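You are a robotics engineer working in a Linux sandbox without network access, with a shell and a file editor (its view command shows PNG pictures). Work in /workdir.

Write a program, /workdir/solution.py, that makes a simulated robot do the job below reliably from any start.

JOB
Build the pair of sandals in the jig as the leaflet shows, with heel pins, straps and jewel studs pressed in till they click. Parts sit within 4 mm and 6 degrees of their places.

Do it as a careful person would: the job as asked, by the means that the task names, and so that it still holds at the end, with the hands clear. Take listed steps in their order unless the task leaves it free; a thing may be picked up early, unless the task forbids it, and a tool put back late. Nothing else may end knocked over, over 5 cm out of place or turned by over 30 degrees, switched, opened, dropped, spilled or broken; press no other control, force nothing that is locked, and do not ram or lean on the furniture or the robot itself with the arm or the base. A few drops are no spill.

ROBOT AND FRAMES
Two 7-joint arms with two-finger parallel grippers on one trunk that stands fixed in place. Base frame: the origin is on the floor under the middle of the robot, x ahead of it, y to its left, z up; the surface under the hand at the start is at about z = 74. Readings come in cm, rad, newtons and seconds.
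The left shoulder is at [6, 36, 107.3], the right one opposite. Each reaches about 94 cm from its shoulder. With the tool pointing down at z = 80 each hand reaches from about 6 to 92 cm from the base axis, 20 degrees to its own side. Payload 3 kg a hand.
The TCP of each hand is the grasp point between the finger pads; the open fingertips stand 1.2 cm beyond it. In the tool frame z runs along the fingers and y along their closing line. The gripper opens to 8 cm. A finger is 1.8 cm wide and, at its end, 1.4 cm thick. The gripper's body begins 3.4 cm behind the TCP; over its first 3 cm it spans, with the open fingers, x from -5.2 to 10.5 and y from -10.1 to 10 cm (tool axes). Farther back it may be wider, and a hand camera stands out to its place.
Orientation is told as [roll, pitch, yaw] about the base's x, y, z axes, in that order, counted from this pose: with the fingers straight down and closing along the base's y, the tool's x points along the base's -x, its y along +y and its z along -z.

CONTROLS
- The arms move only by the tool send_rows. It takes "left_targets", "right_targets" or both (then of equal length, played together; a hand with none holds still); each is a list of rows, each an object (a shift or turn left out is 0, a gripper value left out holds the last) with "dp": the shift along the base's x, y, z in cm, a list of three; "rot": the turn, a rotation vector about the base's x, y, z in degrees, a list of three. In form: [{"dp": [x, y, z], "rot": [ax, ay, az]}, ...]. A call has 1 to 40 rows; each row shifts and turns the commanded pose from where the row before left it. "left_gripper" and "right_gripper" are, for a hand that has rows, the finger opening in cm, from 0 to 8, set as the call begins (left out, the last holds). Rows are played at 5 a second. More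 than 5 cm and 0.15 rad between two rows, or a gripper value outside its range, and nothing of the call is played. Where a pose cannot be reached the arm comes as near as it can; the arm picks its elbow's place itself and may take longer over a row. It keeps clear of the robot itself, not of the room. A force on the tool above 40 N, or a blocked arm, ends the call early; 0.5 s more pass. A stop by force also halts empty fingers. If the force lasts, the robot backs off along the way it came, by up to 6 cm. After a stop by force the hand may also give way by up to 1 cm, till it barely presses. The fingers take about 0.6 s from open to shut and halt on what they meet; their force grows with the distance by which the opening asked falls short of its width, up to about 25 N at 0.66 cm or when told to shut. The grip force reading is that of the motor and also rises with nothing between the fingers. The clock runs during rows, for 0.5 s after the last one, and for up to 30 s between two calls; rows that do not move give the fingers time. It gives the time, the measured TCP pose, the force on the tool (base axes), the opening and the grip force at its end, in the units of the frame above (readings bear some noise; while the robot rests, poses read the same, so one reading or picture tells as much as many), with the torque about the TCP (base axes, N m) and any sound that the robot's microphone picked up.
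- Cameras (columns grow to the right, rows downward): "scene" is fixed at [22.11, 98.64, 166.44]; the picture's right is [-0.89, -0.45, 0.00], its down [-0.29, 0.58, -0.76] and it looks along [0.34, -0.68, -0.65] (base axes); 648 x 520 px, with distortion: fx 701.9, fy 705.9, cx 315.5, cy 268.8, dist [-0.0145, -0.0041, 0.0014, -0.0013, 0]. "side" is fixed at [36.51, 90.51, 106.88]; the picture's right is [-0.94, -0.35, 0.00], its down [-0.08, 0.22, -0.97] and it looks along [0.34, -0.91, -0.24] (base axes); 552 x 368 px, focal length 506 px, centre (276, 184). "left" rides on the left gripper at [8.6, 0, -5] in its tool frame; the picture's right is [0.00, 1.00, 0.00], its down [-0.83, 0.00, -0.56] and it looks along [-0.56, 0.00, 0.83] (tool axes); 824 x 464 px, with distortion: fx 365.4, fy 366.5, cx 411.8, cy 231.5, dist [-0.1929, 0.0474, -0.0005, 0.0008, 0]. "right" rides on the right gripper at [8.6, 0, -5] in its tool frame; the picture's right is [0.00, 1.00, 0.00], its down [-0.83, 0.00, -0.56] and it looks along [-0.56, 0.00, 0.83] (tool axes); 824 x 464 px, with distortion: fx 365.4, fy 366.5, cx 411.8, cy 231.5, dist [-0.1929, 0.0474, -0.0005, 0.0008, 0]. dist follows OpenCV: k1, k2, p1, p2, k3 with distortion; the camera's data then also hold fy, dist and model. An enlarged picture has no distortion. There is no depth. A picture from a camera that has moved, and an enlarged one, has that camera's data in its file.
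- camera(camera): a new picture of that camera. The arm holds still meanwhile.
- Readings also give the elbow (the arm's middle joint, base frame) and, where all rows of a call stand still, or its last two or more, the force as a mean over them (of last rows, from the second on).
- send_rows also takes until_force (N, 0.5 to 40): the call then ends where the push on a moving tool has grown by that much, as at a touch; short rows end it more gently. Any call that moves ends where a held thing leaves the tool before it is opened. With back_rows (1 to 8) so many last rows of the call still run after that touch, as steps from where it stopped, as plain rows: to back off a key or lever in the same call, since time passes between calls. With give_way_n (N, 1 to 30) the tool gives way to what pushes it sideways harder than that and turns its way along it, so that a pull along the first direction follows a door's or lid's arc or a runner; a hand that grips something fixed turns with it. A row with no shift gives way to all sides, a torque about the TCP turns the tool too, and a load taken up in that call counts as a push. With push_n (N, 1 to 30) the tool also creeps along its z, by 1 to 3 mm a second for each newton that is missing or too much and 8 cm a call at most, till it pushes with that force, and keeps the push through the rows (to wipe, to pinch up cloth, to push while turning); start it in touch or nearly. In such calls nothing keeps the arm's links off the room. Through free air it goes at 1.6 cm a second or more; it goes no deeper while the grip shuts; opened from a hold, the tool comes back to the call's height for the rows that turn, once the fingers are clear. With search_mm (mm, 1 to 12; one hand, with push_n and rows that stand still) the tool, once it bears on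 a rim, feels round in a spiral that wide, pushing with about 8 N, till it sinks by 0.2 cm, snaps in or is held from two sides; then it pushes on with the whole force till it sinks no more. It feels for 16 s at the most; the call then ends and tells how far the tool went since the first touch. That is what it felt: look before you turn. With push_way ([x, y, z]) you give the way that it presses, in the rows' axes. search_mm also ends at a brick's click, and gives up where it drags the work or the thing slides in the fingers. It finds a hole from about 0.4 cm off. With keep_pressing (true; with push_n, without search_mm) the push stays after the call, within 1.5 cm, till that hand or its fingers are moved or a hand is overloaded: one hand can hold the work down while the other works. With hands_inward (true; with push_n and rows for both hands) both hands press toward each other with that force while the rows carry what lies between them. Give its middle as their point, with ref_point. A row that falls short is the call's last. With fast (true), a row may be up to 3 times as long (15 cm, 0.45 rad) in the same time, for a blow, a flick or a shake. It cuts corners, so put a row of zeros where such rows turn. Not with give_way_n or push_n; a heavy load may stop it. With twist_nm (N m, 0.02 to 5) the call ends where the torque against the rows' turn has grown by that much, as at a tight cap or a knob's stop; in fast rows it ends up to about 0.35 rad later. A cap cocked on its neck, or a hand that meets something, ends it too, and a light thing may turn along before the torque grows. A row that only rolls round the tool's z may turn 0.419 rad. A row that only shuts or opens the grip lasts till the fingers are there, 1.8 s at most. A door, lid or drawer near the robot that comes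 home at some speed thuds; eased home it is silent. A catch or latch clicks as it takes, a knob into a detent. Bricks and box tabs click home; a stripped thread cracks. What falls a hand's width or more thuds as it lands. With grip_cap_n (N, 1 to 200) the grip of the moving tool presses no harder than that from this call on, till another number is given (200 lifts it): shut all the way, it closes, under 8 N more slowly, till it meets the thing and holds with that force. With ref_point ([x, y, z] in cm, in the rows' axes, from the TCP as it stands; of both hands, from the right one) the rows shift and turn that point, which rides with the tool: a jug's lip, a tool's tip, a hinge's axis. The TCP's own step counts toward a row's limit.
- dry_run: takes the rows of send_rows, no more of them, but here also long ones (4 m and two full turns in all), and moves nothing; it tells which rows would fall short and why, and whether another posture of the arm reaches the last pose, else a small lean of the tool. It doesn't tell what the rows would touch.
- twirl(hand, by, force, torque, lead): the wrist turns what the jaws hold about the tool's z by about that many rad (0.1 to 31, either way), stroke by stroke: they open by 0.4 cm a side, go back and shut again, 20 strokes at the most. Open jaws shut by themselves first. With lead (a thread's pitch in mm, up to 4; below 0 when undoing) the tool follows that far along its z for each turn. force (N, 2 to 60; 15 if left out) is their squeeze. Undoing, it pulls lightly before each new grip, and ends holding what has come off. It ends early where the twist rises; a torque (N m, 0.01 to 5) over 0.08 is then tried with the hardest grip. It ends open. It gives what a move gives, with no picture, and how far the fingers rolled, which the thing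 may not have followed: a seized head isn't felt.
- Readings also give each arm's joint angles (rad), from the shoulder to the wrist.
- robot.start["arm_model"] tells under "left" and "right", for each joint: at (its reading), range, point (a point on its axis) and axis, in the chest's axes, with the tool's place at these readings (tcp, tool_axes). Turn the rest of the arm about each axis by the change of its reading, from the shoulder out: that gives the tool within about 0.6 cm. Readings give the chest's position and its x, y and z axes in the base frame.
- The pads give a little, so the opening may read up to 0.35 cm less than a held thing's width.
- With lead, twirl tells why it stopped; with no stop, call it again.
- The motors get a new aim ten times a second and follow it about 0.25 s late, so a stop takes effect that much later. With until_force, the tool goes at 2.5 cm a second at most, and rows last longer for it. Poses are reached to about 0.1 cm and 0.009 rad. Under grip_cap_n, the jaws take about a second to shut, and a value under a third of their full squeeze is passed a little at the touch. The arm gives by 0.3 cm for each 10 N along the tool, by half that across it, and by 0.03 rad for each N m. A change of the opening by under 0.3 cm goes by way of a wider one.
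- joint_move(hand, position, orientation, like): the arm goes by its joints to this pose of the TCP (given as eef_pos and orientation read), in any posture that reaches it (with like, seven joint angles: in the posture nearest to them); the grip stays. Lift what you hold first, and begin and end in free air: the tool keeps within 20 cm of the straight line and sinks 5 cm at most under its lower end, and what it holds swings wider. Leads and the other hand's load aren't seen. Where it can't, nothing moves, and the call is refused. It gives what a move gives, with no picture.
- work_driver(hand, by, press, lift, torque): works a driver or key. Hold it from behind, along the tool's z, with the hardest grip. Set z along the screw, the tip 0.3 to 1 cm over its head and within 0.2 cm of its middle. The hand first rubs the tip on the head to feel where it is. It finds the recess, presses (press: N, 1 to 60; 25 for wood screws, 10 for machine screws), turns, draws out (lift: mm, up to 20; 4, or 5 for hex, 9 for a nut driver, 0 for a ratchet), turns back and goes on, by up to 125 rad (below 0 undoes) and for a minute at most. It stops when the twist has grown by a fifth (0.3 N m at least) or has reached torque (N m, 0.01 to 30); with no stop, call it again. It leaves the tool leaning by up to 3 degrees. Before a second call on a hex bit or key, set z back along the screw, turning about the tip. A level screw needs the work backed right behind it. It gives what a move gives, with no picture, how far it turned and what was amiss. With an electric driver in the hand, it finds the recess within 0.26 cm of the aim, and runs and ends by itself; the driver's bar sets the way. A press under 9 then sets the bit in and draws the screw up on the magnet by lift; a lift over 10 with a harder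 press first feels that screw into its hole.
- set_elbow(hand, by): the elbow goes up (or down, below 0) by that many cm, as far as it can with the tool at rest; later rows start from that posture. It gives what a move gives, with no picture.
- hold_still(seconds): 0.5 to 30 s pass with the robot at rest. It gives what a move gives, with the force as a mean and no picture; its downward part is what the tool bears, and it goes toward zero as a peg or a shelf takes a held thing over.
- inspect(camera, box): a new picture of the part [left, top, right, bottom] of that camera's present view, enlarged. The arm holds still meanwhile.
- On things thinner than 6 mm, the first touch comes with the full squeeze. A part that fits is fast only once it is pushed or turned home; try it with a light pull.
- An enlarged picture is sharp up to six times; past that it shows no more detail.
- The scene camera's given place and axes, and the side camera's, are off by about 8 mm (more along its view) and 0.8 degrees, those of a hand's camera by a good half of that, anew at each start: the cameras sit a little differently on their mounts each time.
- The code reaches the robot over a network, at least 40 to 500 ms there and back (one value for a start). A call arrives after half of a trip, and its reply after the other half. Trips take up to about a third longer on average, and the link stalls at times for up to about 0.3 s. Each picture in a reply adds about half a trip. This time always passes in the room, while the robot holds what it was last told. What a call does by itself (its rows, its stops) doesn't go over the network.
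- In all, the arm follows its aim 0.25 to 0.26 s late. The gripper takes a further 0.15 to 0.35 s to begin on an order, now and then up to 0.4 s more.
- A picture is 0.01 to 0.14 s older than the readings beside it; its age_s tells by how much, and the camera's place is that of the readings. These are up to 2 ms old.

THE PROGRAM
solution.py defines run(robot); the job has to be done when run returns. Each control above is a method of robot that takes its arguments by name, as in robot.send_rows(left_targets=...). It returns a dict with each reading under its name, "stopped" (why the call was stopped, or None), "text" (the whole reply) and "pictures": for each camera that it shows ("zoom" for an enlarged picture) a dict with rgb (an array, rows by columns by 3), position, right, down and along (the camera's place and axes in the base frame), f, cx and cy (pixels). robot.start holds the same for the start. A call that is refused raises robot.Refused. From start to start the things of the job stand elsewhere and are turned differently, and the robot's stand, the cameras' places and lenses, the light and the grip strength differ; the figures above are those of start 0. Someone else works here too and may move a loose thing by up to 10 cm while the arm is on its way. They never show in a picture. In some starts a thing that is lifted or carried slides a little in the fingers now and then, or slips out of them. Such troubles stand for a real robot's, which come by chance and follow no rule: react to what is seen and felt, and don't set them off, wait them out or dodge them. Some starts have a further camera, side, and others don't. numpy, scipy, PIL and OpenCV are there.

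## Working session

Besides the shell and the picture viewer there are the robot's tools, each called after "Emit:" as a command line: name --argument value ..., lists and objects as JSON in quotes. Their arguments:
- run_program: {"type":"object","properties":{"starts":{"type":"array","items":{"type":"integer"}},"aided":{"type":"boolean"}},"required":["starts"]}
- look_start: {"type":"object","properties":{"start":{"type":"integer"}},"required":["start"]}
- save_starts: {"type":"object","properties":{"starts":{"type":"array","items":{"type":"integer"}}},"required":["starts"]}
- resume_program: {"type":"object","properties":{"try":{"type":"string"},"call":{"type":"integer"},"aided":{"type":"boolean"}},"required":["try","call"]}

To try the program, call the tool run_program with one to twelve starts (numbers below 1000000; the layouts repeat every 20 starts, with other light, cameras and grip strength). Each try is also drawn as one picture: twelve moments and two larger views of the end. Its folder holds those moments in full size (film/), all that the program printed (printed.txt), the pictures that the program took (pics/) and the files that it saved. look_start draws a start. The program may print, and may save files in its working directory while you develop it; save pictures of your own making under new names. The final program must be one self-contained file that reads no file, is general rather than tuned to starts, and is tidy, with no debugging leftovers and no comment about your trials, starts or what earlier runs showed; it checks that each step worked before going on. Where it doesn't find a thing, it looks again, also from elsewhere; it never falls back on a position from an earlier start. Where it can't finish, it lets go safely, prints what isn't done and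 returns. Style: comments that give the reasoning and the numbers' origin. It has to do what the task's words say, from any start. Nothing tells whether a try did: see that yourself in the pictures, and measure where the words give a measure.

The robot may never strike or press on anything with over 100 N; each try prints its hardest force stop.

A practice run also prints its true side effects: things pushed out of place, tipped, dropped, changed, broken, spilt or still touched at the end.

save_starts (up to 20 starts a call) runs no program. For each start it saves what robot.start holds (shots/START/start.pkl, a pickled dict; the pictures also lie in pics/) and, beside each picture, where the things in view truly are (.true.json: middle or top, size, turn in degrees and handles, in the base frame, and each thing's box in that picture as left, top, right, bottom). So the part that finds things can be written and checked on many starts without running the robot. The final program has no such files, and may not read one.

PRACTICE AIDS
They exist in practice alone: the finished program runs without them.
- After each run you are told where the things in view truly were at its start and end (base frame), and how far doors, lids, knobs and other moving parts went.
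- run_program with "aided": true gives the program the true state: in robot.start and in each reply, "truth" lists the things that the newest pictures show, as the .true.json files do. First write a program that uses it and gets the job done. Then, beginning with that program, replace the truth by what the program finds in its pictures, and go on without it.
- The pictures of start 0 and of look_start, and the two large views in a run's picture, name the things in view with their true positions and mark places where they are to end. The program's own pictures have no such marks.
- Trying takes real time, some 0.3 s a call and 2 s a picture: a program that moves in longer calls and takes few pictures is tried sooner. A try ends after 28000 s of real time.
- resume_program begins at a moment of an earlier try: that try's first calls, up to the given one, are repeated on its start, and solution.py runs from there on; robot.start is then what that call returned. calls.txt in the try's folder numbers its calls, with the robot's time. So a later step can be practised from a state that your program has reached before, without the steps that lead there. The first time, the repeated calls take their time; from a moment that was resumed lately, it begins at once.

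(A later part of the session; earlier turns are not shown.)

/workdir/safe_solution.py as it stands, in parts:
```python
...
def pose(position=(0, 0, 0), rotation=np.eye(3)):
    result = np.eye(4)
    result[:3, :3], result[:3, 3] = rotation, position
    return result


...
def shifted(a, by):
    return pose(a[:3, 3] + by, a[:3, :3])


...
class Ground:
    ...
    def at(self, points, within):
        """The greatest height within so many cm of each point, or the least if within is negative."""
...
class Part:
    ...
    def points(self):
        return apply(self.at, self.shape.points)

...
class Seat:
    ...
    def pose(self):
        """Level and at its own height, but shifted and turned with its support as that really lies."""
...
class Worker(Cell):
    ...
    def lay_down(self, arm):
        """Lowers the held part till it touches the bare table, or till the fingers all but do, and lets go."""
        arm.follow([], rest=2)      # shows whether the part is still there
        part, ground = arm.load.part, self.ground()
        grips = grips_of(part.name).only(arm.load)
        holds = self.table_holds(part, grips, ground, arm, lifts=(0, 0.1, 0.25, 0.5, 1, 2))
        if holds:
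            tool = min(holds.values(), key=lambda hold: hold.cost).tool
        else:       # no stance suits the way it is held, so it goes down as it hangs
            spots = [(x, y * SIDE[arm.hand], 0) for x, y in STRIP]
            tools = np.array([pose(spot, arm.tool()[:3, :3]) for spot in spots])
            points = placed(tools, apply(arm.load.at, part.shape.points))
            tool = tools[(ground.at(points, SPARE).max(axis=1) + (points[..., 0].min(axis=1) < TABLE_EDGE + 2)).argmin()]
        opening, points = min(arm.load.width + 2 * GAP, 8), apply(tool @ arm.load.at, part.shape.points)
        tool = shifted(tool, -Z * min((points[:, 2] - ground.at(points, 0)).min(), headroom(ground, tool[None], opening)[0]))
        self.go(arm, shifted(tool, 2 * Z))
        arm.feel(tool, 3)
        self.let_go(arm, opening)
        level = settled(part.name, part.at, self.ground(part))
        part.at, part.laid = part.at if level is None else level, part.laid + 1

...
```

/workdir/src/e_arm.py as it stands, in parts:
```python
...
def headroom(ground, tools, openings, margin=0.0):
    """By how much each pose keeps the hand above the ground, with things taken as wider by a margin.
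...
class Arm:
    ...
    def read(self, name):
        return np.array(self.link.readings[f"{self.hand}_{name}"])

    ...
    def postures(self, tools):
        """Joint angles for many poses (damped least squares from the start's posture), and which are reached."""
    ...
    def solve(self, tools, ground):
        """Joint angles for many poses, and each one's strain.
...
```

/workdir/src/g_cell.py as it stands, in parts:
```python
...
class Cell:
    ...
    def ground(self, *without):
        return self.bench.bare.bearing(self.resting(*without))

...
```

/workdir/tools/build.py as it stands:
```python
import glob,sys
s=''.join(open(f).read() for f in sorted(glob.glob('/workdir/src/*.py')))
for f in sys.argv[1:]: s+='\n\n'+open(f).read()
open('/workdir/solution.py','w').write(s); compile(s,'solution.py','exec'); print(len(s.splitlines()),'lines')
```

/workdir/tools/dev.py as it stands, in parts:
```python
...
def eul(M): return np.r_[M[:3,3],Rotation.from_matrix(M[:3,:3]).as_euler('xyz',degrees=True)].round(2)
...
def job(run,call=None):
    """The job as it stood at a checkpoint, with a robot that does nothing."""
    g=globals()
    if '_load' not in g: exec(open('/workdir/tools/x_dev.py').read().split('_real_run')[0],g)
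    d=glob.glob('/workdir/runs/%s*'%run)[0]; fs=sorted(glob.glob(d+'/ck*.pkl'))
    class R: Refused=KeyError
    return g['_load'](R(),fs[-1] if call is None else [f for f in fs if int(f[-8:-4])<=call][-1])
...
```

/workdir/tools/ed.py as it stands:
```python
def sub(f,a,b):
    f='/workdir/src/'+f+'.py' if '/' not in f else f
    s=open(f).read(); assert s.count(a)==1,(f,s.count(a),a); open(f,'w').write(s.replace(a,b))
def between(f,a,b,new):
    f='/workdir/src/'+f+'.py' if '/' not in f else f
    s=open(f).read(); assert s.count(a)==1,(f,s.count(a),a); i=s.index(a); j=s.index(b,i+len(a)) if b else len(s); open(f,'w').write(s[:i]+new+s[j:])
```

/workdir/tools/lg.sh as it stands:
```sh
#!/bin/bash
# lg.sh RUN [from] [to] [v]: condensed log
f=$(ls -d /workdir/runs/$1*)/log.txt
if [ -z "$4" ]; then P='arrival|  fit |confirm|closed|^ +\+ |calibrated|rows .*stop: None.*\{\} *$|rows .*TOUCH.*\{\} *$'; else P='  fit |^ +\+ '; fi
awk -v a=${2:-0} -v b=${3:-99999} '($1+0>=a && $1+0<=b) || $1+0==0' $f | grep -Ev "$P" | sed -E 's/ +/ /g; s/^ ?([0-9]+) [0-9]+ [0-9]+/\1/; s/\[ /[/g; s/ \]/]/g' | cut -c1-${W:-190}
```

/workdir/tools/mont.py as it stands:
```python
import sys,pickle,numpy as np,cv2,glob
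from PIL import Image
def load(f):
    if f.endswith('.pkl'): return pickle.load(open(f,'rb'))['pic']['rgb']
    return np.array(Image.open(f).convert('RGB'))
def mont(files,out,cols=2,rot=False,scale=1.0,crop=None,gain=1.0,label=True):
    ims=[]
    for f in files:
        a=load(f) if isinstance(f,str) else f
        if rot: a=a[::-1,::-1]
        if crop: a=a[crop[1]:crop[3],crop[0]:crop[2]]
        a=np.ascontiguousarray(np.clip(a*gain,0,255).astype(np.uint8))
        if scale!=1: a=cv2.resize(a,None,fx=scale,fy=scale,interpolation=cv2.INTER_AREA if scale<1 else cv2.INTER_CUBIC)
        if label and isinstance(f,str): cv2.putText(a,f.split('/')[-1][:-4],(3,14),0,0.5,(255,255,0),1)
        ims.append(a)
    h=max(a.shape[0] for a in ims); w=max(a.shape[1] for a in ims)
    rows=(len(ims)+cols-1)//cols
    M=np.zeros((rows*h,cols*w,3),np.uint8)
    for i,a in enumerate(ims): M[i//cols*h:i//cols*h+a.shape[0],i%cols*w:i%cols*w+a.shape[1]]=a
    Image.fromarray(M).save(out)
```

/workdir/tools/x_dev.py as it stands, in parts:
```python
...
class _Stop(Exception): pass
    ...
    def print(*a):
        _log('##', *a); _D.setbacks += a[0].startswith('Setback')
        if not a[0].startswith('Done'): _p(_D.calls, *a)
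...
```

```bash
cd /workdir; W=210 tools/lg.sh 026_start125 262 290 v | grep -v "^left_\|^$" | grep -v confirm | sed -n '1,40p' | cut -c1-170
```

```text
262 rows right 18 {} stop: None F [-0.6, 1.0, -0.4] op 7.98 {} 
262 arrival [0.05 -0.09 0.1 -0.26 -0.26 0.]
263 rows left 11 {'left_gripper': 8.0} stop: None F [0.0, -0.2, 0.2] op 7.97 {} 
263 arrival [-0. -0.19 0.06 0.15 0.18 -0.06]
265 rows left 22 {'left_gripper': 8.0} stop: None F [0.6, -0.2, 0.7] op 7.97 {} 
265 arrival [-0.12 -0.11 -0.13 -0.28 -0.09 0.08]
266 examined shank [11.1 42.55 0.63 -0.05 -17.63 -168.4] 0.86 -> shank [11.05 42.53 0.71 0.01 -17.65 -168.42] 0.88 True ['v080', 'v081', 'v082']
267 PLAN shank [11.05 42.53 0.71 0.01 -17.65 -168.42] -> None 5.8 l w1.5/2.5 th18 lean35 yaw11 c1.2 | l w1.5/2.5 th18 lean35 yaw-120 c2.6 
268 rows left 11 {'left_gripper': 2.5} stop: None F [-0.2, -0.3, 0.0] op 2.56 {} 
268 arrival [-0.12 -0.03 0.05 -0.06 -0.17 -0.14]
270 rows left 3 {} stop: None F [-0.4, 0.2, 0.3] op 2.56 {} 
270 arrival [0.08 -0.05 -0.01 -0.07 -0.14 -0.1]
271 rows left 11 {'until_force': 5} stop: None F [0.7, -0.6, 4.4] op 2.57 {} 
271 arrival [0.05 0.01 -0.2 0.17 0.09 0.13]
272 rows left 2 {} stop: None F [1.2, 0.3, 7.1] op 2.58 {} 
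272 arrival [0.05 -0.01 -0.21 0.18 -0.02 0.04]
273 rows left 3 {'left_gripper': 0.0} stop: None F [0.5, 0.0, 6.4] op 1.45 {} 
273 closed 1.45 of 1.50 grip 23.3 off [0.06 -0.02 -0.2 -0.09 -0.19 0.08]
274 rows left 6 {'until_force': 15} stop: None F [0.0, 0.2, -0.5] op 1.45 {} 
274 arrival [-0.06 0.06 0.3 0.26 0.23 -0.05]
275 load 0.94 [0.01 -0.01 0.04] [0.8 -1.04 0.23] ['v084']
276 rows left 2 {} stop: None F [-0.2, 0.3, -1.0] op 1.45 {} 
277 rows left 22 {} stop: None F [0.0, -0.3, -1.1] op 1.45 {} 
277 arrival [-0.12 0.11 -0.12 -0.26 0.02 -0.2]
278 rows left 9 {'until_force': 3} stop: stopped in row 8 (left hand): the force on the tool passed its limit at 40 N (the readings are from after the stop); the commande
278 arrival [0.15 -0.02 -0.13 0.28 0.13 0.08]
278 let go at [-14.76 14. 0.79 0.29 -17.77 60.02]
279 rows left 3 {'left_gripper': 2.55} stop: None F [0.0, 0.3, 0.7] op 2.56 {} 
280 rows left 6 {} stop: None F [0.5, -0.4, 0.6] op 2.56 {} 
280 arrival [0.02 -0.04 0.06 0. -0.11 -0.]
281 rows left 17 {} stop: None F [-0.3, 0.7, 0.3] op 2.56 {} 
281 arrival [0.18 -0. -0.13 -0.01 -0.15 -0.27]
281 UNWIND left [1.94 0.4 -2.48 2.57 0.31 0.92 -0.77] [8.51 28.22 139.06]
282 unwound [-0.49 -0.33 -0.04 2.59 -0.01 0.87 -0.52] [3.98 34.97 139.86] [0.02 -0.03 0.04 -0.11 -0.23 0.23] None time_s: 598.9
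283 rows left 10 {'left_gripper': 8.0} stop: None F [0.2, -0.5, -0.7] op 7.98 {} 
283 arrival [0.01 0.08 -0.01 0.05 0.25 -0.33]
285 rows left 19 {'left_gripper': 8.0} stop: None F [0.5, 0.0, -0.1] op 7.98 {} 
285 arrival [0.04 0.11 0.03 -0.16 0.31 0.13]
287 rows left 11 {'left_gripper': 8.0} stop: None F [-0.4, 0.2, 0.0] op 7.98 {} 
287 arrival [-0.12 0.07 0.05 0.28 -0.28 0.15]
```

```bash
cd /workdir; grep -B6 -A3 "passed its limit" runs/023_start65/log.txt | sed -E 's/ +/ /g' | grep -v " fit " | cut -c1-200; grep -h "passed its limit" runs/0*/log.txt | sed -E 's/ +/ /g' | cut -c1-160
```

```text
 364 702 1164 rows right 4 {'right_gripper': 2.5} stop: None F [0.0, -0.5, -0.9] op 2.47 {} 
 364 702 1164 arrival [-0.19 0.2 -0.17 0.08 0.08 0.08]
 365 702 1166 confirm [ 0.15 -0.02 0.08] [-0.06 0.02 -0.04]
 366 704 1167 rows right 4 {} stop: None F [0.2, -0.8, -0.6] op 2.47 {} 
 366 704 1167 arrival [-0.22 0.02 0.07 -0.16 -0.06 -0.28]
 367 707 1168 rows right 10 {'until_force': 5} stop: stopped in row 10 (right hand): the force on the tool passed its limit at 40 N (the readings are from after the stop); the commanded pose is now th
 367 707 1168 arrival [ 0.15 -0.15 -0.11 -0.17 -0.06 0.12]
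 368 708 1170 rows right 5 {} stop: None F [-0.2, -0.9, -0.7] op 2.47 {'stops so far': '1, the hardest at 40 N'} 
 368 708 1170 arrival [-0.01 -0.01 -0.02 0.03 0.09 0.09]
--
 441 836 1356 confirm [ 0.01 -0.01 -0. ] [ 0.03 0. -0. ]
 442 838 1358 rows left 4 {} stop: None F [-0.8, -0.6, 1.0] op 6.51 {'stops so far': '1, the hardest at 40 N'} 
 442 838 1358 arrival [-0.06 -0. 0.03 -0.14 0.16 0.01]
 443 840 1360 rows left 10 {'until_force': 5} stop: None F [-0.2, -0.4, 0.3] op 6.51 {'stops so far': '1, the hardest at 40 N'} 
 443 840 1360 arrival [ 0.06 -0. -0.15 -0.14 0.16 0.13]
 444 841 1360 rows left 2 {} stop: stopped in row 2 (left hand): the force on the tool passed its limit at 40 N (the readings are from after the stop); the commanded pose is now the measured one F [-0
 444 841 1360 arrival [-0.02 -0.02 0. -0.03 -0.19 0.18]
 445 843 1362 rows left 3 {'left_gripper': 0.0} stop: None F [0.2, 0.7, -0.2] op 5.41 {'stops so far': '2, the hardest at 40 N'} 
 445 843 1362 closed 5.41 of 5.47 grip 26.1 off [-0.02 -0.01 0.01 -0.14 -0.19 0.18]
 367 707 1168 rows right 10 {'until_force': 5} stop: stopped in row 10 (right hand): the force on the tool passed its limit at 40 N (the readings are from after
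 444 841 1360 rows left 2 {} stop: stopped in row 2 (left hand): the force on the tool passed its limit at 40 N (the readings are from after the stop); the comm
 278 586 1193 rows left 9 {'until_force': 3} stop: stopped in row 8 (left hand): the force on the tool passed its limit at 40 N (the readings are from after the
```

```bash
cd /workdir/tools; python - <<'EOF'
from ed import *
sub('h_work','''        tool = shifted(tool, -Z * min((points[:, 2] - ground.at(points, 0)).min(), headroom(ground, tool[None], opening)[0]))
''','''        room = headroom(ground, tool[None], opening)[0] - 0.15      # the arm may end that much too low
        tool = shifted(tool, -Z * min((points[:, 2] - ground.at(points, 0)).min(), room))
''')
EOF
cd ..; python tools/build.py tools/x_dev.py; rm -rf runs/017* runs/022*
```

```text
2814 lines
```

Emit:
run_program --starts '[123,132,137,138,146,151,154]' --aided true

```text
start 123: the program ran to its end; ended at 1495 s after 801 calls; force stops 0; side effects: none; picture: runs/027_start123/film.png
truly, at the start (base frame, cm): heel tip middle [79.5, 16.0, 75.3], turned 0.0 degrees; pegged heel middle [78.8, 24.3, 76.6], turned 6.0 degrees; left slotted sole middle [61.1, 28.5, 77.3], turned 0.0 degrees; bent shank middle [72.5, 37.6, 75.8], turned 77.0 degrees; left footbed middle [53.9, 12.5, 76.6], turned -44.0 degrees; heel tip middle [91.2, 36.7, 74.9], turned -87.0 degrees; pegged heel middle [74.9, -31.6, 76.2], turned -51.0 degrees; right slotted sole middle [61.1, -4.5, 77.3], turned 0.0 degrees; bent shank middle [55.8, -30.0, 74.1], turned 29.0 degrees; right footbed middle [61.1, -15.6, 77.2], turned 0.0 degrees; padded heel pin middle [71.9, 6.8, 75.4], turned 101.0 degrees; tall silver strap middle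 [66.5, 45.0, 77.2], turned -56.0 degrees; low glitter strap middle [72.8, 53.2, 75.9], turned -103.0 degrees; jewel stud middle [52.0, 51.2, 74.8], turned 23.0 degrees; padded heel pin middle [90.8, -17.1, 74.9], turned 97.0 degrees; tall silver strap middle [72.9, 14.7, 77.2], turned -140.0 degrees
truly, at the end (base frame, cm): heel tip middle [52.4, 7.1, 75.7], turned 0.0 degrees; pegged heel middle [52.3, 17.0, 77.6], turned 1.0 degrees; left slotted sole middle [61.1, 16.9, 77.1], turned 0.0 degrees; bent shank middle [55.8, 17.0, 77.6], turned 0.0 degrees; left footbed middle [61.1, 16.9, 77.6], turned 0.0 degrees; heel tip middle [52.4, 17.0, 75.7], turned 0.0 degrees; pegged heel middle [52.3, 7.1, 77.6], turned -1.0 degrees; right slotted sole middle [61.1, 7.0, 77.1], turned -1.0 degrees; right footbed middle [61.1, 7.0, 77.6], turned -1.0 degrees; padded heel pin middle [52.6, 17.0, 77.7], turned -93.0 degrees; tall silver strap middle [64.5, 6.9, 77.7], turned 0.0 degrees; low glitter strap middle [68.5, 16.9, 76.9], turned -180.0 degrees; jewel stud middle [64.5, 16.9, 80.7], turned 59.0 degrees; padded heel pin middle [52.7, 7.1, 77.8], turned 87.0 degrees; tall silver strap middle [64.5, 16.9, 77.7], turned -1.0 degrees; low glitter strap middle [68.5, 6.9, 76.9], turned -1.0 degrees

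start 132: the program ran to its end; ended at 1415 s after 786 calls; force stops 0; side effects: none; picture: runs/027_start132/film.png
truly, at the start (base frame, cm): heel tip middle [77.9, 8.9, 75.3], turned 57.0 degrees; pegged heel middle [90.6, 33.2, 76.2], turned 80.0 degrees; left slotted sole middle [55.1, 11.5, 76.8], turned 180.0 degrees; bent shank middle [61.4, 45.9, 75.0], turned 67.0 degrees; left footbed middle [61.1, 34.6, 77.2], turned 0.0 degrees; heel tip middle [78.3, -4.7, 75.3], turned -134.0 degrees; pegged heel middle [89.2, -30.3, 76.2], turned 26.0 degrees; right slotted sole middle [61.1, -9.5, 77.3], turned 0.0 degrees; bent shank middle [50.0, -34.8, 74.1], turned -174.0 degrees; right footbed middle [61.1, -20.6, 77.2], turned 0.0 degrees; padded heel pin middle [75.0, 49.4, 74.9], turned 100.0 degrees; tall silver strap middle [79.9, 41.9, 77.0], turned -69.0 degrees; low glitter strap middle [75.2, 22.2, 76.3], turned 78.0 degrees; jewel stud middle [56.0, 26.9, 75.2], turned 131.0 degrees; padded heel pin middle [66.8, -0.2, 75.7], turned 109.0 degrees; tall silver strap middle [56.0, -0.5, 77.6], turned 109.0 degrees
truly, at the end (base frame, cm): heel tip middle [52.4, 12.0, 75.7], turned -1.0 degrees; pegged heel middle [52.3, 12.0, 77.6], turned 0.0 degrees; left slotted sole middle [61.1, 12.0, 77.1], turned 0.0 degrees; bent shank middle [55.8, 12.0, 77.6], turned 0.0 degrees; left footbed middle [61.1, 12.1, 77.6], turned 1.0 degrees; heel tip middle [52.4, 2.0, 75.7], turned 0.0 degrees; pegged heel middle [52.3, 2.0, 77.6], turned 0.0 degrees; right slotted sole middle [61.1, 2.0, 77.1], turned 0.0 degrees; bent shank middle [55.8, 2.0, 77.6], turned 0.0 degrees; right footbed middle [61.1, 2.0, 77.6], turned 0.0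 degrees; padded heel pin middle [52.6, 12.0, 77.7], turned -148.0 degrees; tall silver strap middle [64.5, 12.0, 77.7], turned -179.0 degrees; low glitter strap middle [68.5, 12.1, 76.9], turned -179.0 degrees; jewel stud middle [64.5, 12.0, 80.7], turned 129.0 degrees; padded heel pin middle [52.7, 2.0, 77.7], turned -172.0 degrees; tall silver strap middle [64.5, 2.1, 77.7], turned -1.0 degrees

start 137: the program ran to its end; ended at 632 s after 237 calls; force stops 0; side effects: none; picture: runs/027_start137/film.png
truly, at the start (base frame, cm): heel tip middle [79.5, 11.8, 75.3], turned -6.0 degrees; pegged heel middle [79.9, 18.6, 76.6], turned -1.0 degrees; left slotted sole middle [61.1, 23.5, 77.3], turned 0.0 degrees; bent shank middle [82.4, 45.0, 74.3], turned 80.0 degrees; left footbed middle [61.1, 34.6, 77.2], turned 0.0 degrees; heel tip middle [91.8, -18.5, 74.9], turned 160.0 degrees; pegged heel middle [78.9, -5.7, 76.6], turned -131.0 degrees; right slotted sole middle [61.1, -9.5, 77.3], turned 0.0 degrees; bent shank middle [57.3, -30.9, 74.3], turned -79.0 degrees; right footbed middle [61.1, -20.6, 77.2], turned 0.0 degrees; padded heel pin middle [59.5, 7.7, 75.7], turned -3.0 degrees; tall silver strap middle [72.1, 3.5, 77.6], turned 28.0 degrees; low glitter strap middle [94.8, 34.5, 75.9], turned -60.0 degrees; jewel stud middle [75.2, 44.3, 74.8], turned 81.0 degrees; padded heel pin middle [71.1, 11.8, 75.7], turned -89.0 degrees; tall silver strap middle [83.6, -33.2, 76.8], turned 122.0 degrees
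truly, at the end (base frame, cm): heel tip middle [52.3, 12.1, 75.7], turned 1.0 degrees; pegged heel middle [79.9, 18.6, 76.6], turned -1.0 degrees; left slotted sole middle [61.1, 23.5, 77.3], turned 0.0 degrees; bent shank middle [82.4, 45.0, 74.3], turned 80.0 degrees; left footbed middle [61.1, 34.6, 77.2], turned 0.0 degrees; heel tip middle [95.4, -18.4, 74.9], turned 105.0 degrees; pegged heel middle [78.9, -5.7, 76.6], turned -131.0 degrees; right slotted sole middle [61.1, -9.5, 77.3], turned 0.0 degrees; bent shank middle [57.3, -30.9, 74.3], turned -79.0 degrees; right footbed middle [61.1, -20.6, 77.2], turned 0.0 degrees; padded heel pin middle [43.5, 24.0, 74.9], turned -35.0 degrees; tall silver strap middle [43.6, -10.0, 76.8], turned 0.0 degrees; low glitter strap middle [94.8, 34.5, 75.9], turned -60.0 degrees; jewel stud middle [75.2, 44.3, 74.8], turned 81.0 degrees; padded heel pin middle [43.5, 30.8, 74.9], turned -75.0 degrees; tall silver strap middle [83.6, -33.2, 76.8], turned 122.0 degrees
168 Setback: the fingers didn't close on the heel tip as they should
177 Setback: the hands can't get at the heel tip
183 Setback: the hands can't get at the heel tip
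189 Setback: the hands can't get at the heel tip
195 Setback: the hands can't get at the heel tip
201 Setback: the hands can't get at the heel tip
207 Setback: the hands can't get at the heel tip
213 Setback: the hands can't get at the heel tip
219 Setback: the hands can't get at the heel tip
225 Setback: the hands can't get at the heel tip
231 Setback: the hands can't get at the heel tip
237 Setback: the hands can't get at the heel tip

start 138: the program ran to its end; ended at 1601 s after 892 calls; force stops 0; side effects: none; picture: runs/027_start138/film.png
truly, at the start (base frame, cm): heel tip middle [93.6, 35.0, 74.9], turned 34.0 degrees; pegged heel middle [79.8, 18.9, 76.6], turned 2.0 degrees; left slotted sole middle [61.1, 23.5, 77.3], turned 0.0 degrees; bent shank middle [49.6, 50.2, 74.1], turned -114.0 degrees; left footbed middle [61.1, 34.6, 77.2], turned 0.0 degrees; heel tip middle [91.7, -21.0, 74.9], turned 128.0 degrees; pegged heel middle [76.1, -10.3, 76.6], turned -5.0 degrees; right slotted sole middle [46.7, 1.4, 76.3], turned -98.0 degrees; bent shank middle [62.9, -34.1, 74.3], turned 89.0 degrees; right footbed middle [61.1, -20.6, 77.2], turned 0.0 degrees; padded heel pin middle [66.6, 2.5, 75.7], turned 133.0 degrees; tall silver strap middle [79.6, 10.5, 77.2], turned -140.0 degrees; low glitter strap middle [71.4, 42.2, 76.1], turned -66.0 degrees; jewel stud middle [68.6, 48.3, 74.8], turned 22.0 degrees; padded heel pin middle [56.0, 5.6, 75.7], turned 170.0 degrees; tall silver strap middle [79.6, -37.4, 76.8], turned 164.0 degrees
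truly, at the end (base frame, cm): heel tip middle [52.3, 12.1, 75.7], turned 0.0 degrees; pegged heel middle [52.2, 12.1, 77.6], turned 0.0 degrees; left slotted sole middle [61.0, 12.1, 77.1], turned 0.0 degrees; bent shank middle [55.6, 12.1, 77.6], turned 0.0 degrees; left footbed middle [61.0, 12.1, 77.6], turned 0.0 degrees; heel tip middle [52.3, 2.0, 75.7], turned 1.0 degrees; pegged heel middle [52.2, 2.0, 77.6], turned 0.0 degrees; right slotted sole middle [61.0, 2.0, 77.1], turned 0.0 degrees; right footbed middle [61.0, 1.9, 77.6], turned 0.0 degrees; padded heel pin middle [52.5, 12.1, 77.7], turned 121.0 degrees; tall silver strap middle [64.4, 12.1, 77.7], turned -179.0 degrees; low glitter strap middle [68.4, 12.1, 76.9], turned 0.0 degrees; jewel stud middle [64.4, 12.1, 80.7], turned 20.0 degrees; padded heel pin middle [52.5, 2.0, 77.7], turned -3.0 degrees; tall silver strap middle [64.4, 1.9, 77.7], turned 1.0 degrees; low glitter strap middle [68.4, 1.9, 76.9], turned 179.0 degrees
251 Setback: the heel tip won't go in
796 Setback: the stud doesn't lie as it did

start 146: the program ran to its end; ended at 1432 s after 823 calls; force stops 0; side effects: none; picture: runs/027_start146/film.png
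truly, at the start (base frame, cm): heel tip middle [91.2, 39.9, 74.9], turned -161.0 degrees; pegged heel middle [77.2, 19.5, 76.6], turned 103.0 degrees; left slotted sole middle [61.1, 23.5, 77.3], turned 0.0 degrees; bent shank middle [60.5, 46.9, 74.1], turned -8.0 degrees; left footbed middle [61.1, 34.6, 77.2], turned 0.0 degrees; heel tip middle [79.6, -3.7, 75.3], turned -58.0 degrees; pegged heel middle [82.8, -30.1, 76.2], turned -149.0 degrees; right slotted sole middle [46.2, 1.7, 76.2], turned 84.0 degrees; bent shank middle [69.2, -33.5, 74.1], turned -156.0 degrees; right footbed middle [61.1, -20.6, 77.2], turned 0.0 degrees; padded heel pin middle [65.5, 4.3, 75.7], turned 45.0 degrees; tall silver strap middle [81.6, 42.2, 77.0], turned 176.0 degrees; low glitter strap middle [59.9, 12.3, 76.7], turned 89.0 degrees; jewel stud middle [71.2, 11.7, 75.6], turned 41.0 degrees; padded heel pin middle [73.5, 7.0, 75.4], turned 79.0 degrees; tall silver strap middle [74.3, -10.8, 77.2], turned 64.0 degrees
truly, at the end (base frame, cm): heel tip middle [52.4, 12.0, 75.7], turned -1.0 degrees; pegged heel middle [52.3, 12.0, 77.6], turned -1.0 degrees; left slotted sole middle [61.1, 12.0, 77.1], turned 0.0 degrees; bent shank middle [55.8, 12.0, 77.6], turned -1.0 degrees; left footbed middle [61.1, 12.1, 77.6], turned 0.0 degrees; heel tip middle [52.4, 2.0, 75.7], turned 1.0 degrees; pegged heel middle [52.3, 2.0, 77.6], turned 0.0 degrees; right slotted sole middle [61.1, 2.1, 77.1], turned 0.0 degrees; bent shank middle [55.8, 2.0, 77.6], turned 0.0 degrees; right footbed middle [61.1, 2.1, 77.6], turned 0.0 degrees; padded heel pin middle [52.6, 2.1, 77.7], turned -105.0 degrees; tall silver strap middle [64.5, 12.0, 77.7], turned 0.0 degrees; low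 glitter strap middle [68.5, 12.0, 76.9], turned 0.0 degrees; jewel stud middle [64.5, 12.0, 80.7], turned -55.0 degrees; padded heel pin middle [52.6, 12.0, 77.7], turned -149.0 degrees; tall silver strap middle [64.5, 2.1, 77.7], turned -180.0 degrees
434 Setback: the shank isn't in the hand as it should be

start 151: the program ran to its end; ended at 1521 s after 763 calls; force stops 0; side effects: none; picture: runs/027_start151/film.png
truly, at the start (base frame, cm): heel tip middle [79.0, 10.7, 75.3], turned -7.0 degrees; pegged heel middle [79.0, 21.5, 76.6], turned 10.0 degrees; left slotted sole middle [60.2, 7.1, 76.6], turned -137.0 degrees; bent shank middle [49.2, 48.1, 74.1], turned -178.0 degrees; left footbed middle [61.1, 34.6, 77.2], turned 0.0 degrees; heel tip middle [80.3, 3.1, 75.3], turned 2.0 degrees; pegged heel middle [79.6, -4.6, 76.6], turned 5.0 degrees; right slotted sole middle [61.1, -9.5, 77.3], turned 0.0 degrees; bent shank middle [83.8, -17.6, 74.6], turned -6.0 degrees; right footbed middle [61.1, -20.6, 77.2], turned 0.0 degrees; padded heel pin middle [70.1, 23.1, 75.7], turned 141.0 degrees; tall silver strap middle [73.6, 46.4, 77.0], turned -63.0 degrees; low glitter strap middle [93.2, 35.1, 75.9], turned 86.0 degrees; jewel stud middle [66.3, 48.3, 74.8], turned 104.0 degrees; padded heel pin middle [93.6, -23.1, 74.9], turned 17.0 degrees; tall silver strap middle [67.9, -29.2, 77.2], turned 120.0 degrees
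truly, at the end (base frame, cm): heel tip middle [52.3, 12.1, 75.7], turned 1.0 degrees; pegged heel middle [52.3, 12.1, 77.6], turned 0.0 degrees; left slotted sole middle [61.1, 12.1, 77.1], turned 0.0 degrees; bent shank middle [55.8, 12.1, 77.6], turned 0.0 degrees; left footbed middle [61.1, 12.1, 77.6], turned 0.0 degrees; heel tip middle [52.3, 2.1, 75.7], turned 0.0 degrees; pegged heel middle [52.2, 2.1, 77.6], turned 0.0 degrees; right slotted sole middle [61.0, 2.1, 77.1], turned 0.0 degrees; bent shank middle [55.6, 2.1, 77.6], turned 0.0 degrees; right footbed middle [61.0, 2.1, 77.6], turned 0.0 degrees; padded heel pin middle [52.6, 12.1, 77.7], turned 136.0 degrees; tall silver strap middle [64.5, 12.1, 77.7], turned -180.0 degrees; low glitter strap middle [68.5, 12.1, 76.9], turned 1.0 degrees; jewel stud middle [62.6, 54.9, 74.7], turned 159.0 degrees; padded heel pin middle [52.5, 2.1, 77.8], turned 159.0 degrees; tall silver strap middle [64.4, 2.1, 77.7], turned -180.0 degrees
178 Setback: the heel slipped out of the right hand
267 Setback: the right sole slipped out of the right hand
688 Setback: the stud doesn't lie as it did
715 Setback: the hands can't get at the stud
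721 Setback: the hands can't get at the stud
727 Setback: the hands can't get at the stud
733 Setback: the hands can't get at the stud
739 Setback: the hands can't get at the stud
745 Setback: the hands can't get at the stud
751 Setback: the hands can't get at the stud
757 Setback: the hands can't get at the stud
763 Setback: the hands can't get at the stud

start 154: the program ran to its end; ended at 1449 s after 697 calls; force stops 0; side effects: none; picture: runs/027_start154/film.png
truly, at the start (base frame, cm): heel tip middle [77.3, 5.7, 75.3], turned -146.0 degrees; pegged heel middle [79.7, 38.6, 76.2], turned 162.0 degrees; left slotted sole middle [61.1, 13.5, 77.3], turned 0.0 degrees; bent shank middle [55.8, 32.8, 77.5], turned 0.0 degrees; left footbed middle [61.1, 24.6, 77.2], turned 0.0 degrees; heel tip middle [76.9, 13.2, 75.3], turned -163.0 degrees; pegged heel middle [60.6, -21.2, 76.6], turned 97.0 degrees; right slotted sole middle [62.4, -8.1, 76.6], turned -176.0 degrees; bent shank middle [59.2, -39.4, 75.0], turned -148.0 degrees; right footbed middle [61.1, -30.6, 77.2], turned 0.0 degrees; padded heel pin middle [69.0, 34.6, 75.2], turned -164.0 degrees; tall silver strap middle [64.1, 0.9, 77.6], turned 98.0 degrees; low glitter strap middle [77.1, 18.8, 75.3], turned 66.0 degrees; jewel stud middle [49.4, 39.8, 74.8], turned 39.0 degrees; padded heel pin middle [71.7, -44.5, 74.9], turned 30.0 degrees; tall silver strap middle [81.1, -42.7, 76.8], turned -23.0 degrees
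truly, at the end (base frame, cm): heel tip middle [52.4, -8.0, 75.7], turned 0.0 degrees; pegged heel middle [52.1, 2.0, 77.6], turned 1.0 degrees; left slotted sole middle [61.0, 2.0, 77.1], turned 1.0 degrees; bent shank middle [55.7, 2.0, 77.6], turned 1.0 degrees; left footbed middle [61.0, 2.0, 77.6], turned 1.0 degrees; heel tip middle [52.2, 2.0, 75.7], turned 1.0 degrees; pegged heel middle [52.3, -7.9, 77.6], turned 0.0 degrees; right slotted sole middle [61.1, -7.9, 77.1], turned 0.0 degrees; bent shank middle [55.8, -7.9, 77.6], turned 0.0 degrees; right footbed middle [61.1, -8.0, 77.6], turned 0.0 degrees; padded heel pin middle [52.5, 2.0, 77.8], turned -87.0 degrees; tall silver strap middle [64.4, 2.0, 77.7], turned 1.0 degrees; low glitter strap middle [68.4, 2.1, 76.9], turned -179.0 degrees; jewel stud middle [49.4, 39.8, 74.8], turned 39.0 degrees; padded heel pin middle [52.6, -8.0, 77.7], turned 92.0 degrees; tall silver strap middle [64.5, -7.9, 77.7], turned -1.0 degrees
686 Setback: the right hand didn't arrive (out of reach)
687 Setback: the right hand didn't arrive (out of reach)
688 Setback: the right hand didn't arrive (out of reach)
689 Setback: the right hand didn't arrive (out of reach)
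690 Setback: the right hand didn't arrive (out of reach)
691 Setback: the right hand didn't arrive (out of reach)
692 Setback: the right hand didn't arrive (out of reach)
693 Setback: the right hand didn't arrive (out of reach)
694 Setback: the right hand didn't arrive (out of reach)
695 Setback: the right hand didn't arrive (out of reach)
696 Setback: the right hand didn't arrive (out of reach)
697 Setback: the right hand didn't arrive (out of reach)
```

```bash
cd /workdir; W=200 tools/lg.sh 027_start154 655 690 v | grep -v "^left_\|^$" | grep -v confirm | cut -c1-200 | tail -48; grep -h "TURN ASIDE" -A7 runs/027*/log.txt | grep "TURN\|unwound\|Setback" | sed -E 's/ +/ /g' | cut -c1-150
```

```text
666 rows right 14 {'right_gripper': 7.380663871765137} stop: None F [0.0, 0.0, -0.3] op 7.35 {} 
666 arrival [-0.13 0.09 -0.37 0. 0.15 -0.18]
667 rows right 2 {} stop: None F [0.8, 0.5, -0.1] op 7.35 {} 
667 arrival [0.12 -0.11 -0.05 0.04 -0.07 -0.06]
669 rows right 4 {} stop: None F [0.2, 0.2, 0.0] op 7.35 {} 
669 arrival [0.12 -0.03 -0.02 -0. 0.03 -0.07]
670 rows right 11 {'until_force': 5} stop: None F [-0.8, -0.1, 0.2] op 7.35 {} 
670 arrival [-0.02 0.23 0.07 -0. 0.03 -0.07]
671 rows right 2 {} stop: None F [0.0, 0.7, 0.2] op 7.35 {} 
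671 arrival [0.02 0.01 0.09 0.14 -0.06 0.43]
672 rows right 2 {} stop: None F [0.1, -0.2, 0.1] op 7.35 {} 
672 arrival [-0.02 -0. -0.03 -0. -0.08 -0.07]
673 rows right 3 {'right_gripper': 0.0} stop: None F [-0.2, -0.5, -0.2] op 6.34 {} 
673 closed 6.34 of 6.38 grip 23.7 off [-0.02 -0. -0.02 -0. 0.03 -0.07]
674 rows right 6 {'until_force': 15} stop: None F [-0.9, -0.2, 0.0] op 6.34 {} 
674 arrival [0.02 -0.07 -0.03 -0. -0.11 0.]
675 load 0.69 [-0.16 -0.04 -0.08] [-2.03 5.72 -5.37] ['v161']
676 rows right 2 {} stop: None F [-0.4, 0.2, -0.8] op 6.34 {} 
677 dry right hand would fall short: row 5, 6, 7 (row 5: joint 7 at its end (1 is at the shoulder); short by 5.3 cm and 0.628 rad; another posture of the arm reaches the last pose)
677 TURN ASIDE right [36.04 -32.31 4.9 -177.7 16.39 -155.9] [-9.94 -16.62 4.37 -177.57 22.36 163.21]
679 rows right 13 {} stop: None F [0.1, 0.4, -0.6] op 6.34 {} 
679 arrival [-0.2 0.26 -0.09 0. 0. 0.]
679 UNWIND right [0.47 -0.45 -0.31 2.87 -0.25 0.42 -0.04] True
680 unwound [-0.01 -0.45 0.26 2.89 -0.32 0.39 0.82] [-0. -0.03 0.02 -0.12 0.05 -0.25] None
681 rows right 40 {} stop: None F [0.5, 0.2, 0.3] op 6.34 {} 
682 rows right 7 {} stop: None F [0.0, -0.1, 1.0] op 6.34 {} 
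682 arrival [0.05 0.12 0.22 0.3 -0.04 0.5]
683 rows right 9 {'until_force': 3} stop: stopped in row 9 (right hand): TOUCH F [0.9, 0.2, -0.1] op 6.34 {} 
683 arrival [-0.15 -0.01 -0.23 -0.09 -0.05 0.12]
683 let go at [-8.95 -17.01 1.19 0.14 -0.03 -30.08]
684 rows right 3 {'right_gripper': 7.4399999999999995} stop: None F [-0.2, 1.2, -0.3] op 7.4 {} 
685 rows right 6 {} stop: None F [-0.5, -0.4, 0.4] op 7.4 {} 
685 arrival [0.15 -0.03 0. 0. 0. 0.]
686 rows right 13 {} stop: None F [-0.3, 0.1, 0.9] op 7.4 {} 
686 arrival [0.02 18.72 10.45 21.25 -9.23 13.39]
686 ## Setback: the right hand didn't arrive (out of reach)
687 rows right 6 {} stop: None F [-0.5, 1.0, 1.0] op 7.4 {} 
687 arrival [0.21 15.1 8.47 16.06 -8.88 10.64]
687 ## Setback: the right hand didn't arrive (out of reach)
688 rows right 5 {} stop: None F [0.5, 0.7, 0.0] op 7.4 {} 
688 arrival [0.31 14.15 7.94 14.98 -8.62 10.17]
688 ## Setback: the right hand didn't arrive (out of reach)
689 rows right 5 {} stop: None F [-0.1, -0.5, 0.4] op 7.4 {} 
689 arrival [0.38 13.26 7.52 13.96 -9.03 9.32]
689 ## Setback: the right hand didn't arrive (out of reach)
690 rows right 5 {} stop: None F [1.0, -0.2, -0.1] op 7.4 {} 
690 arrival [0.42 12.46 7.14 12.96 -9.2 8.85]
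690 ## Setback: the right hand didn't arrive (out of reach)
 350 669 1224 TURN ASIDE right [ -7.82 -2.1 18.27 150.61 45.62 -128.92] [ 2.01 4.99 8.61 179.67 -1.06 -0.11]
 353 677 1229 unwound [ 0.44 -0.16 0.1 2.52 0. 0.77 -2.59] [ 0.04 -0.17 0.03 -0.23 0.03 0.14] None
 500 921 1500 TURN ASIDE right [ -7.25 -0.03 19.41 144.63 -8.91 105.88] [ -0. 4.89 12.85 178.02 -0.19 -14.41]
 503 927 1504 unwound [ 0.3 -0.23 0.14 2.57 0.01 0.81 -2.46] [-0.1 0.09 0.07 -0.02 -0.19 -0.24] None
 677 1401 1943 TURN ASIDE right [ 36.04 -32.31 4.9 -177.7 16.39 -155.9 ] [ -9.94 -16.62 4.37 -177.57 22.36 163.21]
 680 1410 1949 unwound [-0.01 -0.45 0.26 2.89 -0.32 0.39 0.82] [-0. -0.03 0.02 -0.12 0.05 -0.25] None
```

```bash
cd /workdir/tools; export OMP_NUM_THREADS=1 PYTHONPATH=$PYTHONPATH:/workdir/tools; W=220 ./lg.sh 027_start154 640 676 | grep "PLAN\|Done"; python - <<'EOF'
from dev import *
j=job('027_start154',676); a=j.arms[1]
def P(v): return pose(v[:3],Rotation.from_euler('xyz',v[3:],degrees=True).as_matrix())
here=P([36.04,-32.31,4.9,-177.7,16.39,-155.9]); goal=P([-9.94,-16.62,4.37,-177.57,22.36,163.21]); st=pose((-8,-25,24),goal[:3,:3])
print(a.postures(np.array([here,st,goal,shifted(goal,-2*Z),shifted(goal,-Z),shifted(goal,5*Z)])))
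print(a.solve(np.array([here,st,goal,shifted(goal,-2*Z)]),j.ground())[1], a.home)
j=job('027_start154'); print(j.arms[1].read('joint angles'), j.arms[1].read('elbow'), eul(j.arms[1].tool()))
EOF
```

```text
661 ## Done: low strap of the left sandal
664 PLAN low strap [36.72 -31.97 1.01 -0.05 -0.02 5.45] -> None 4.8 r w6.4/7.4 th16 lean16 yaw24 c1.3 | r w6.4/7.4 th16 lean16 yaw-11 c1.3 
(array([[-0.06,  1.19,  0.1 ,  1.  , -0.  ,  0.68, -0.45],
       [-0.01, -0.45,  0.26,  2.89, -0.32,  0.39,  0.83],
       [ 0.54,  0.31, -0.2 ,  2.58, -1.72,  0.21, -3.93],
       [ 1.44,  0.68, -0.98,  2.7 , -0.82, -0.29,  1.77],
       [ 0.9 ,  0.4 , -0.54,  2.54, -1.78,  0.08, -3.78],
       [ 0.02,  0.13,  0.32,  2.69, -1.46,  0.3 ,  2.04]]), array([ True,  True,  True,  True,  True,  True]))
[0.37 1.02  inf 1.07] [ 0.11 -0.38  0.12  2.56  0.05  0.96  0.19]
[ 1.29  0.22 -1.68  2.37 -2.88 -0.57 -3.6 ] [ 15.79 -32.37 138.22] [ -11.49  -44.87   21.65 -172.09   11.81  174.48]
```

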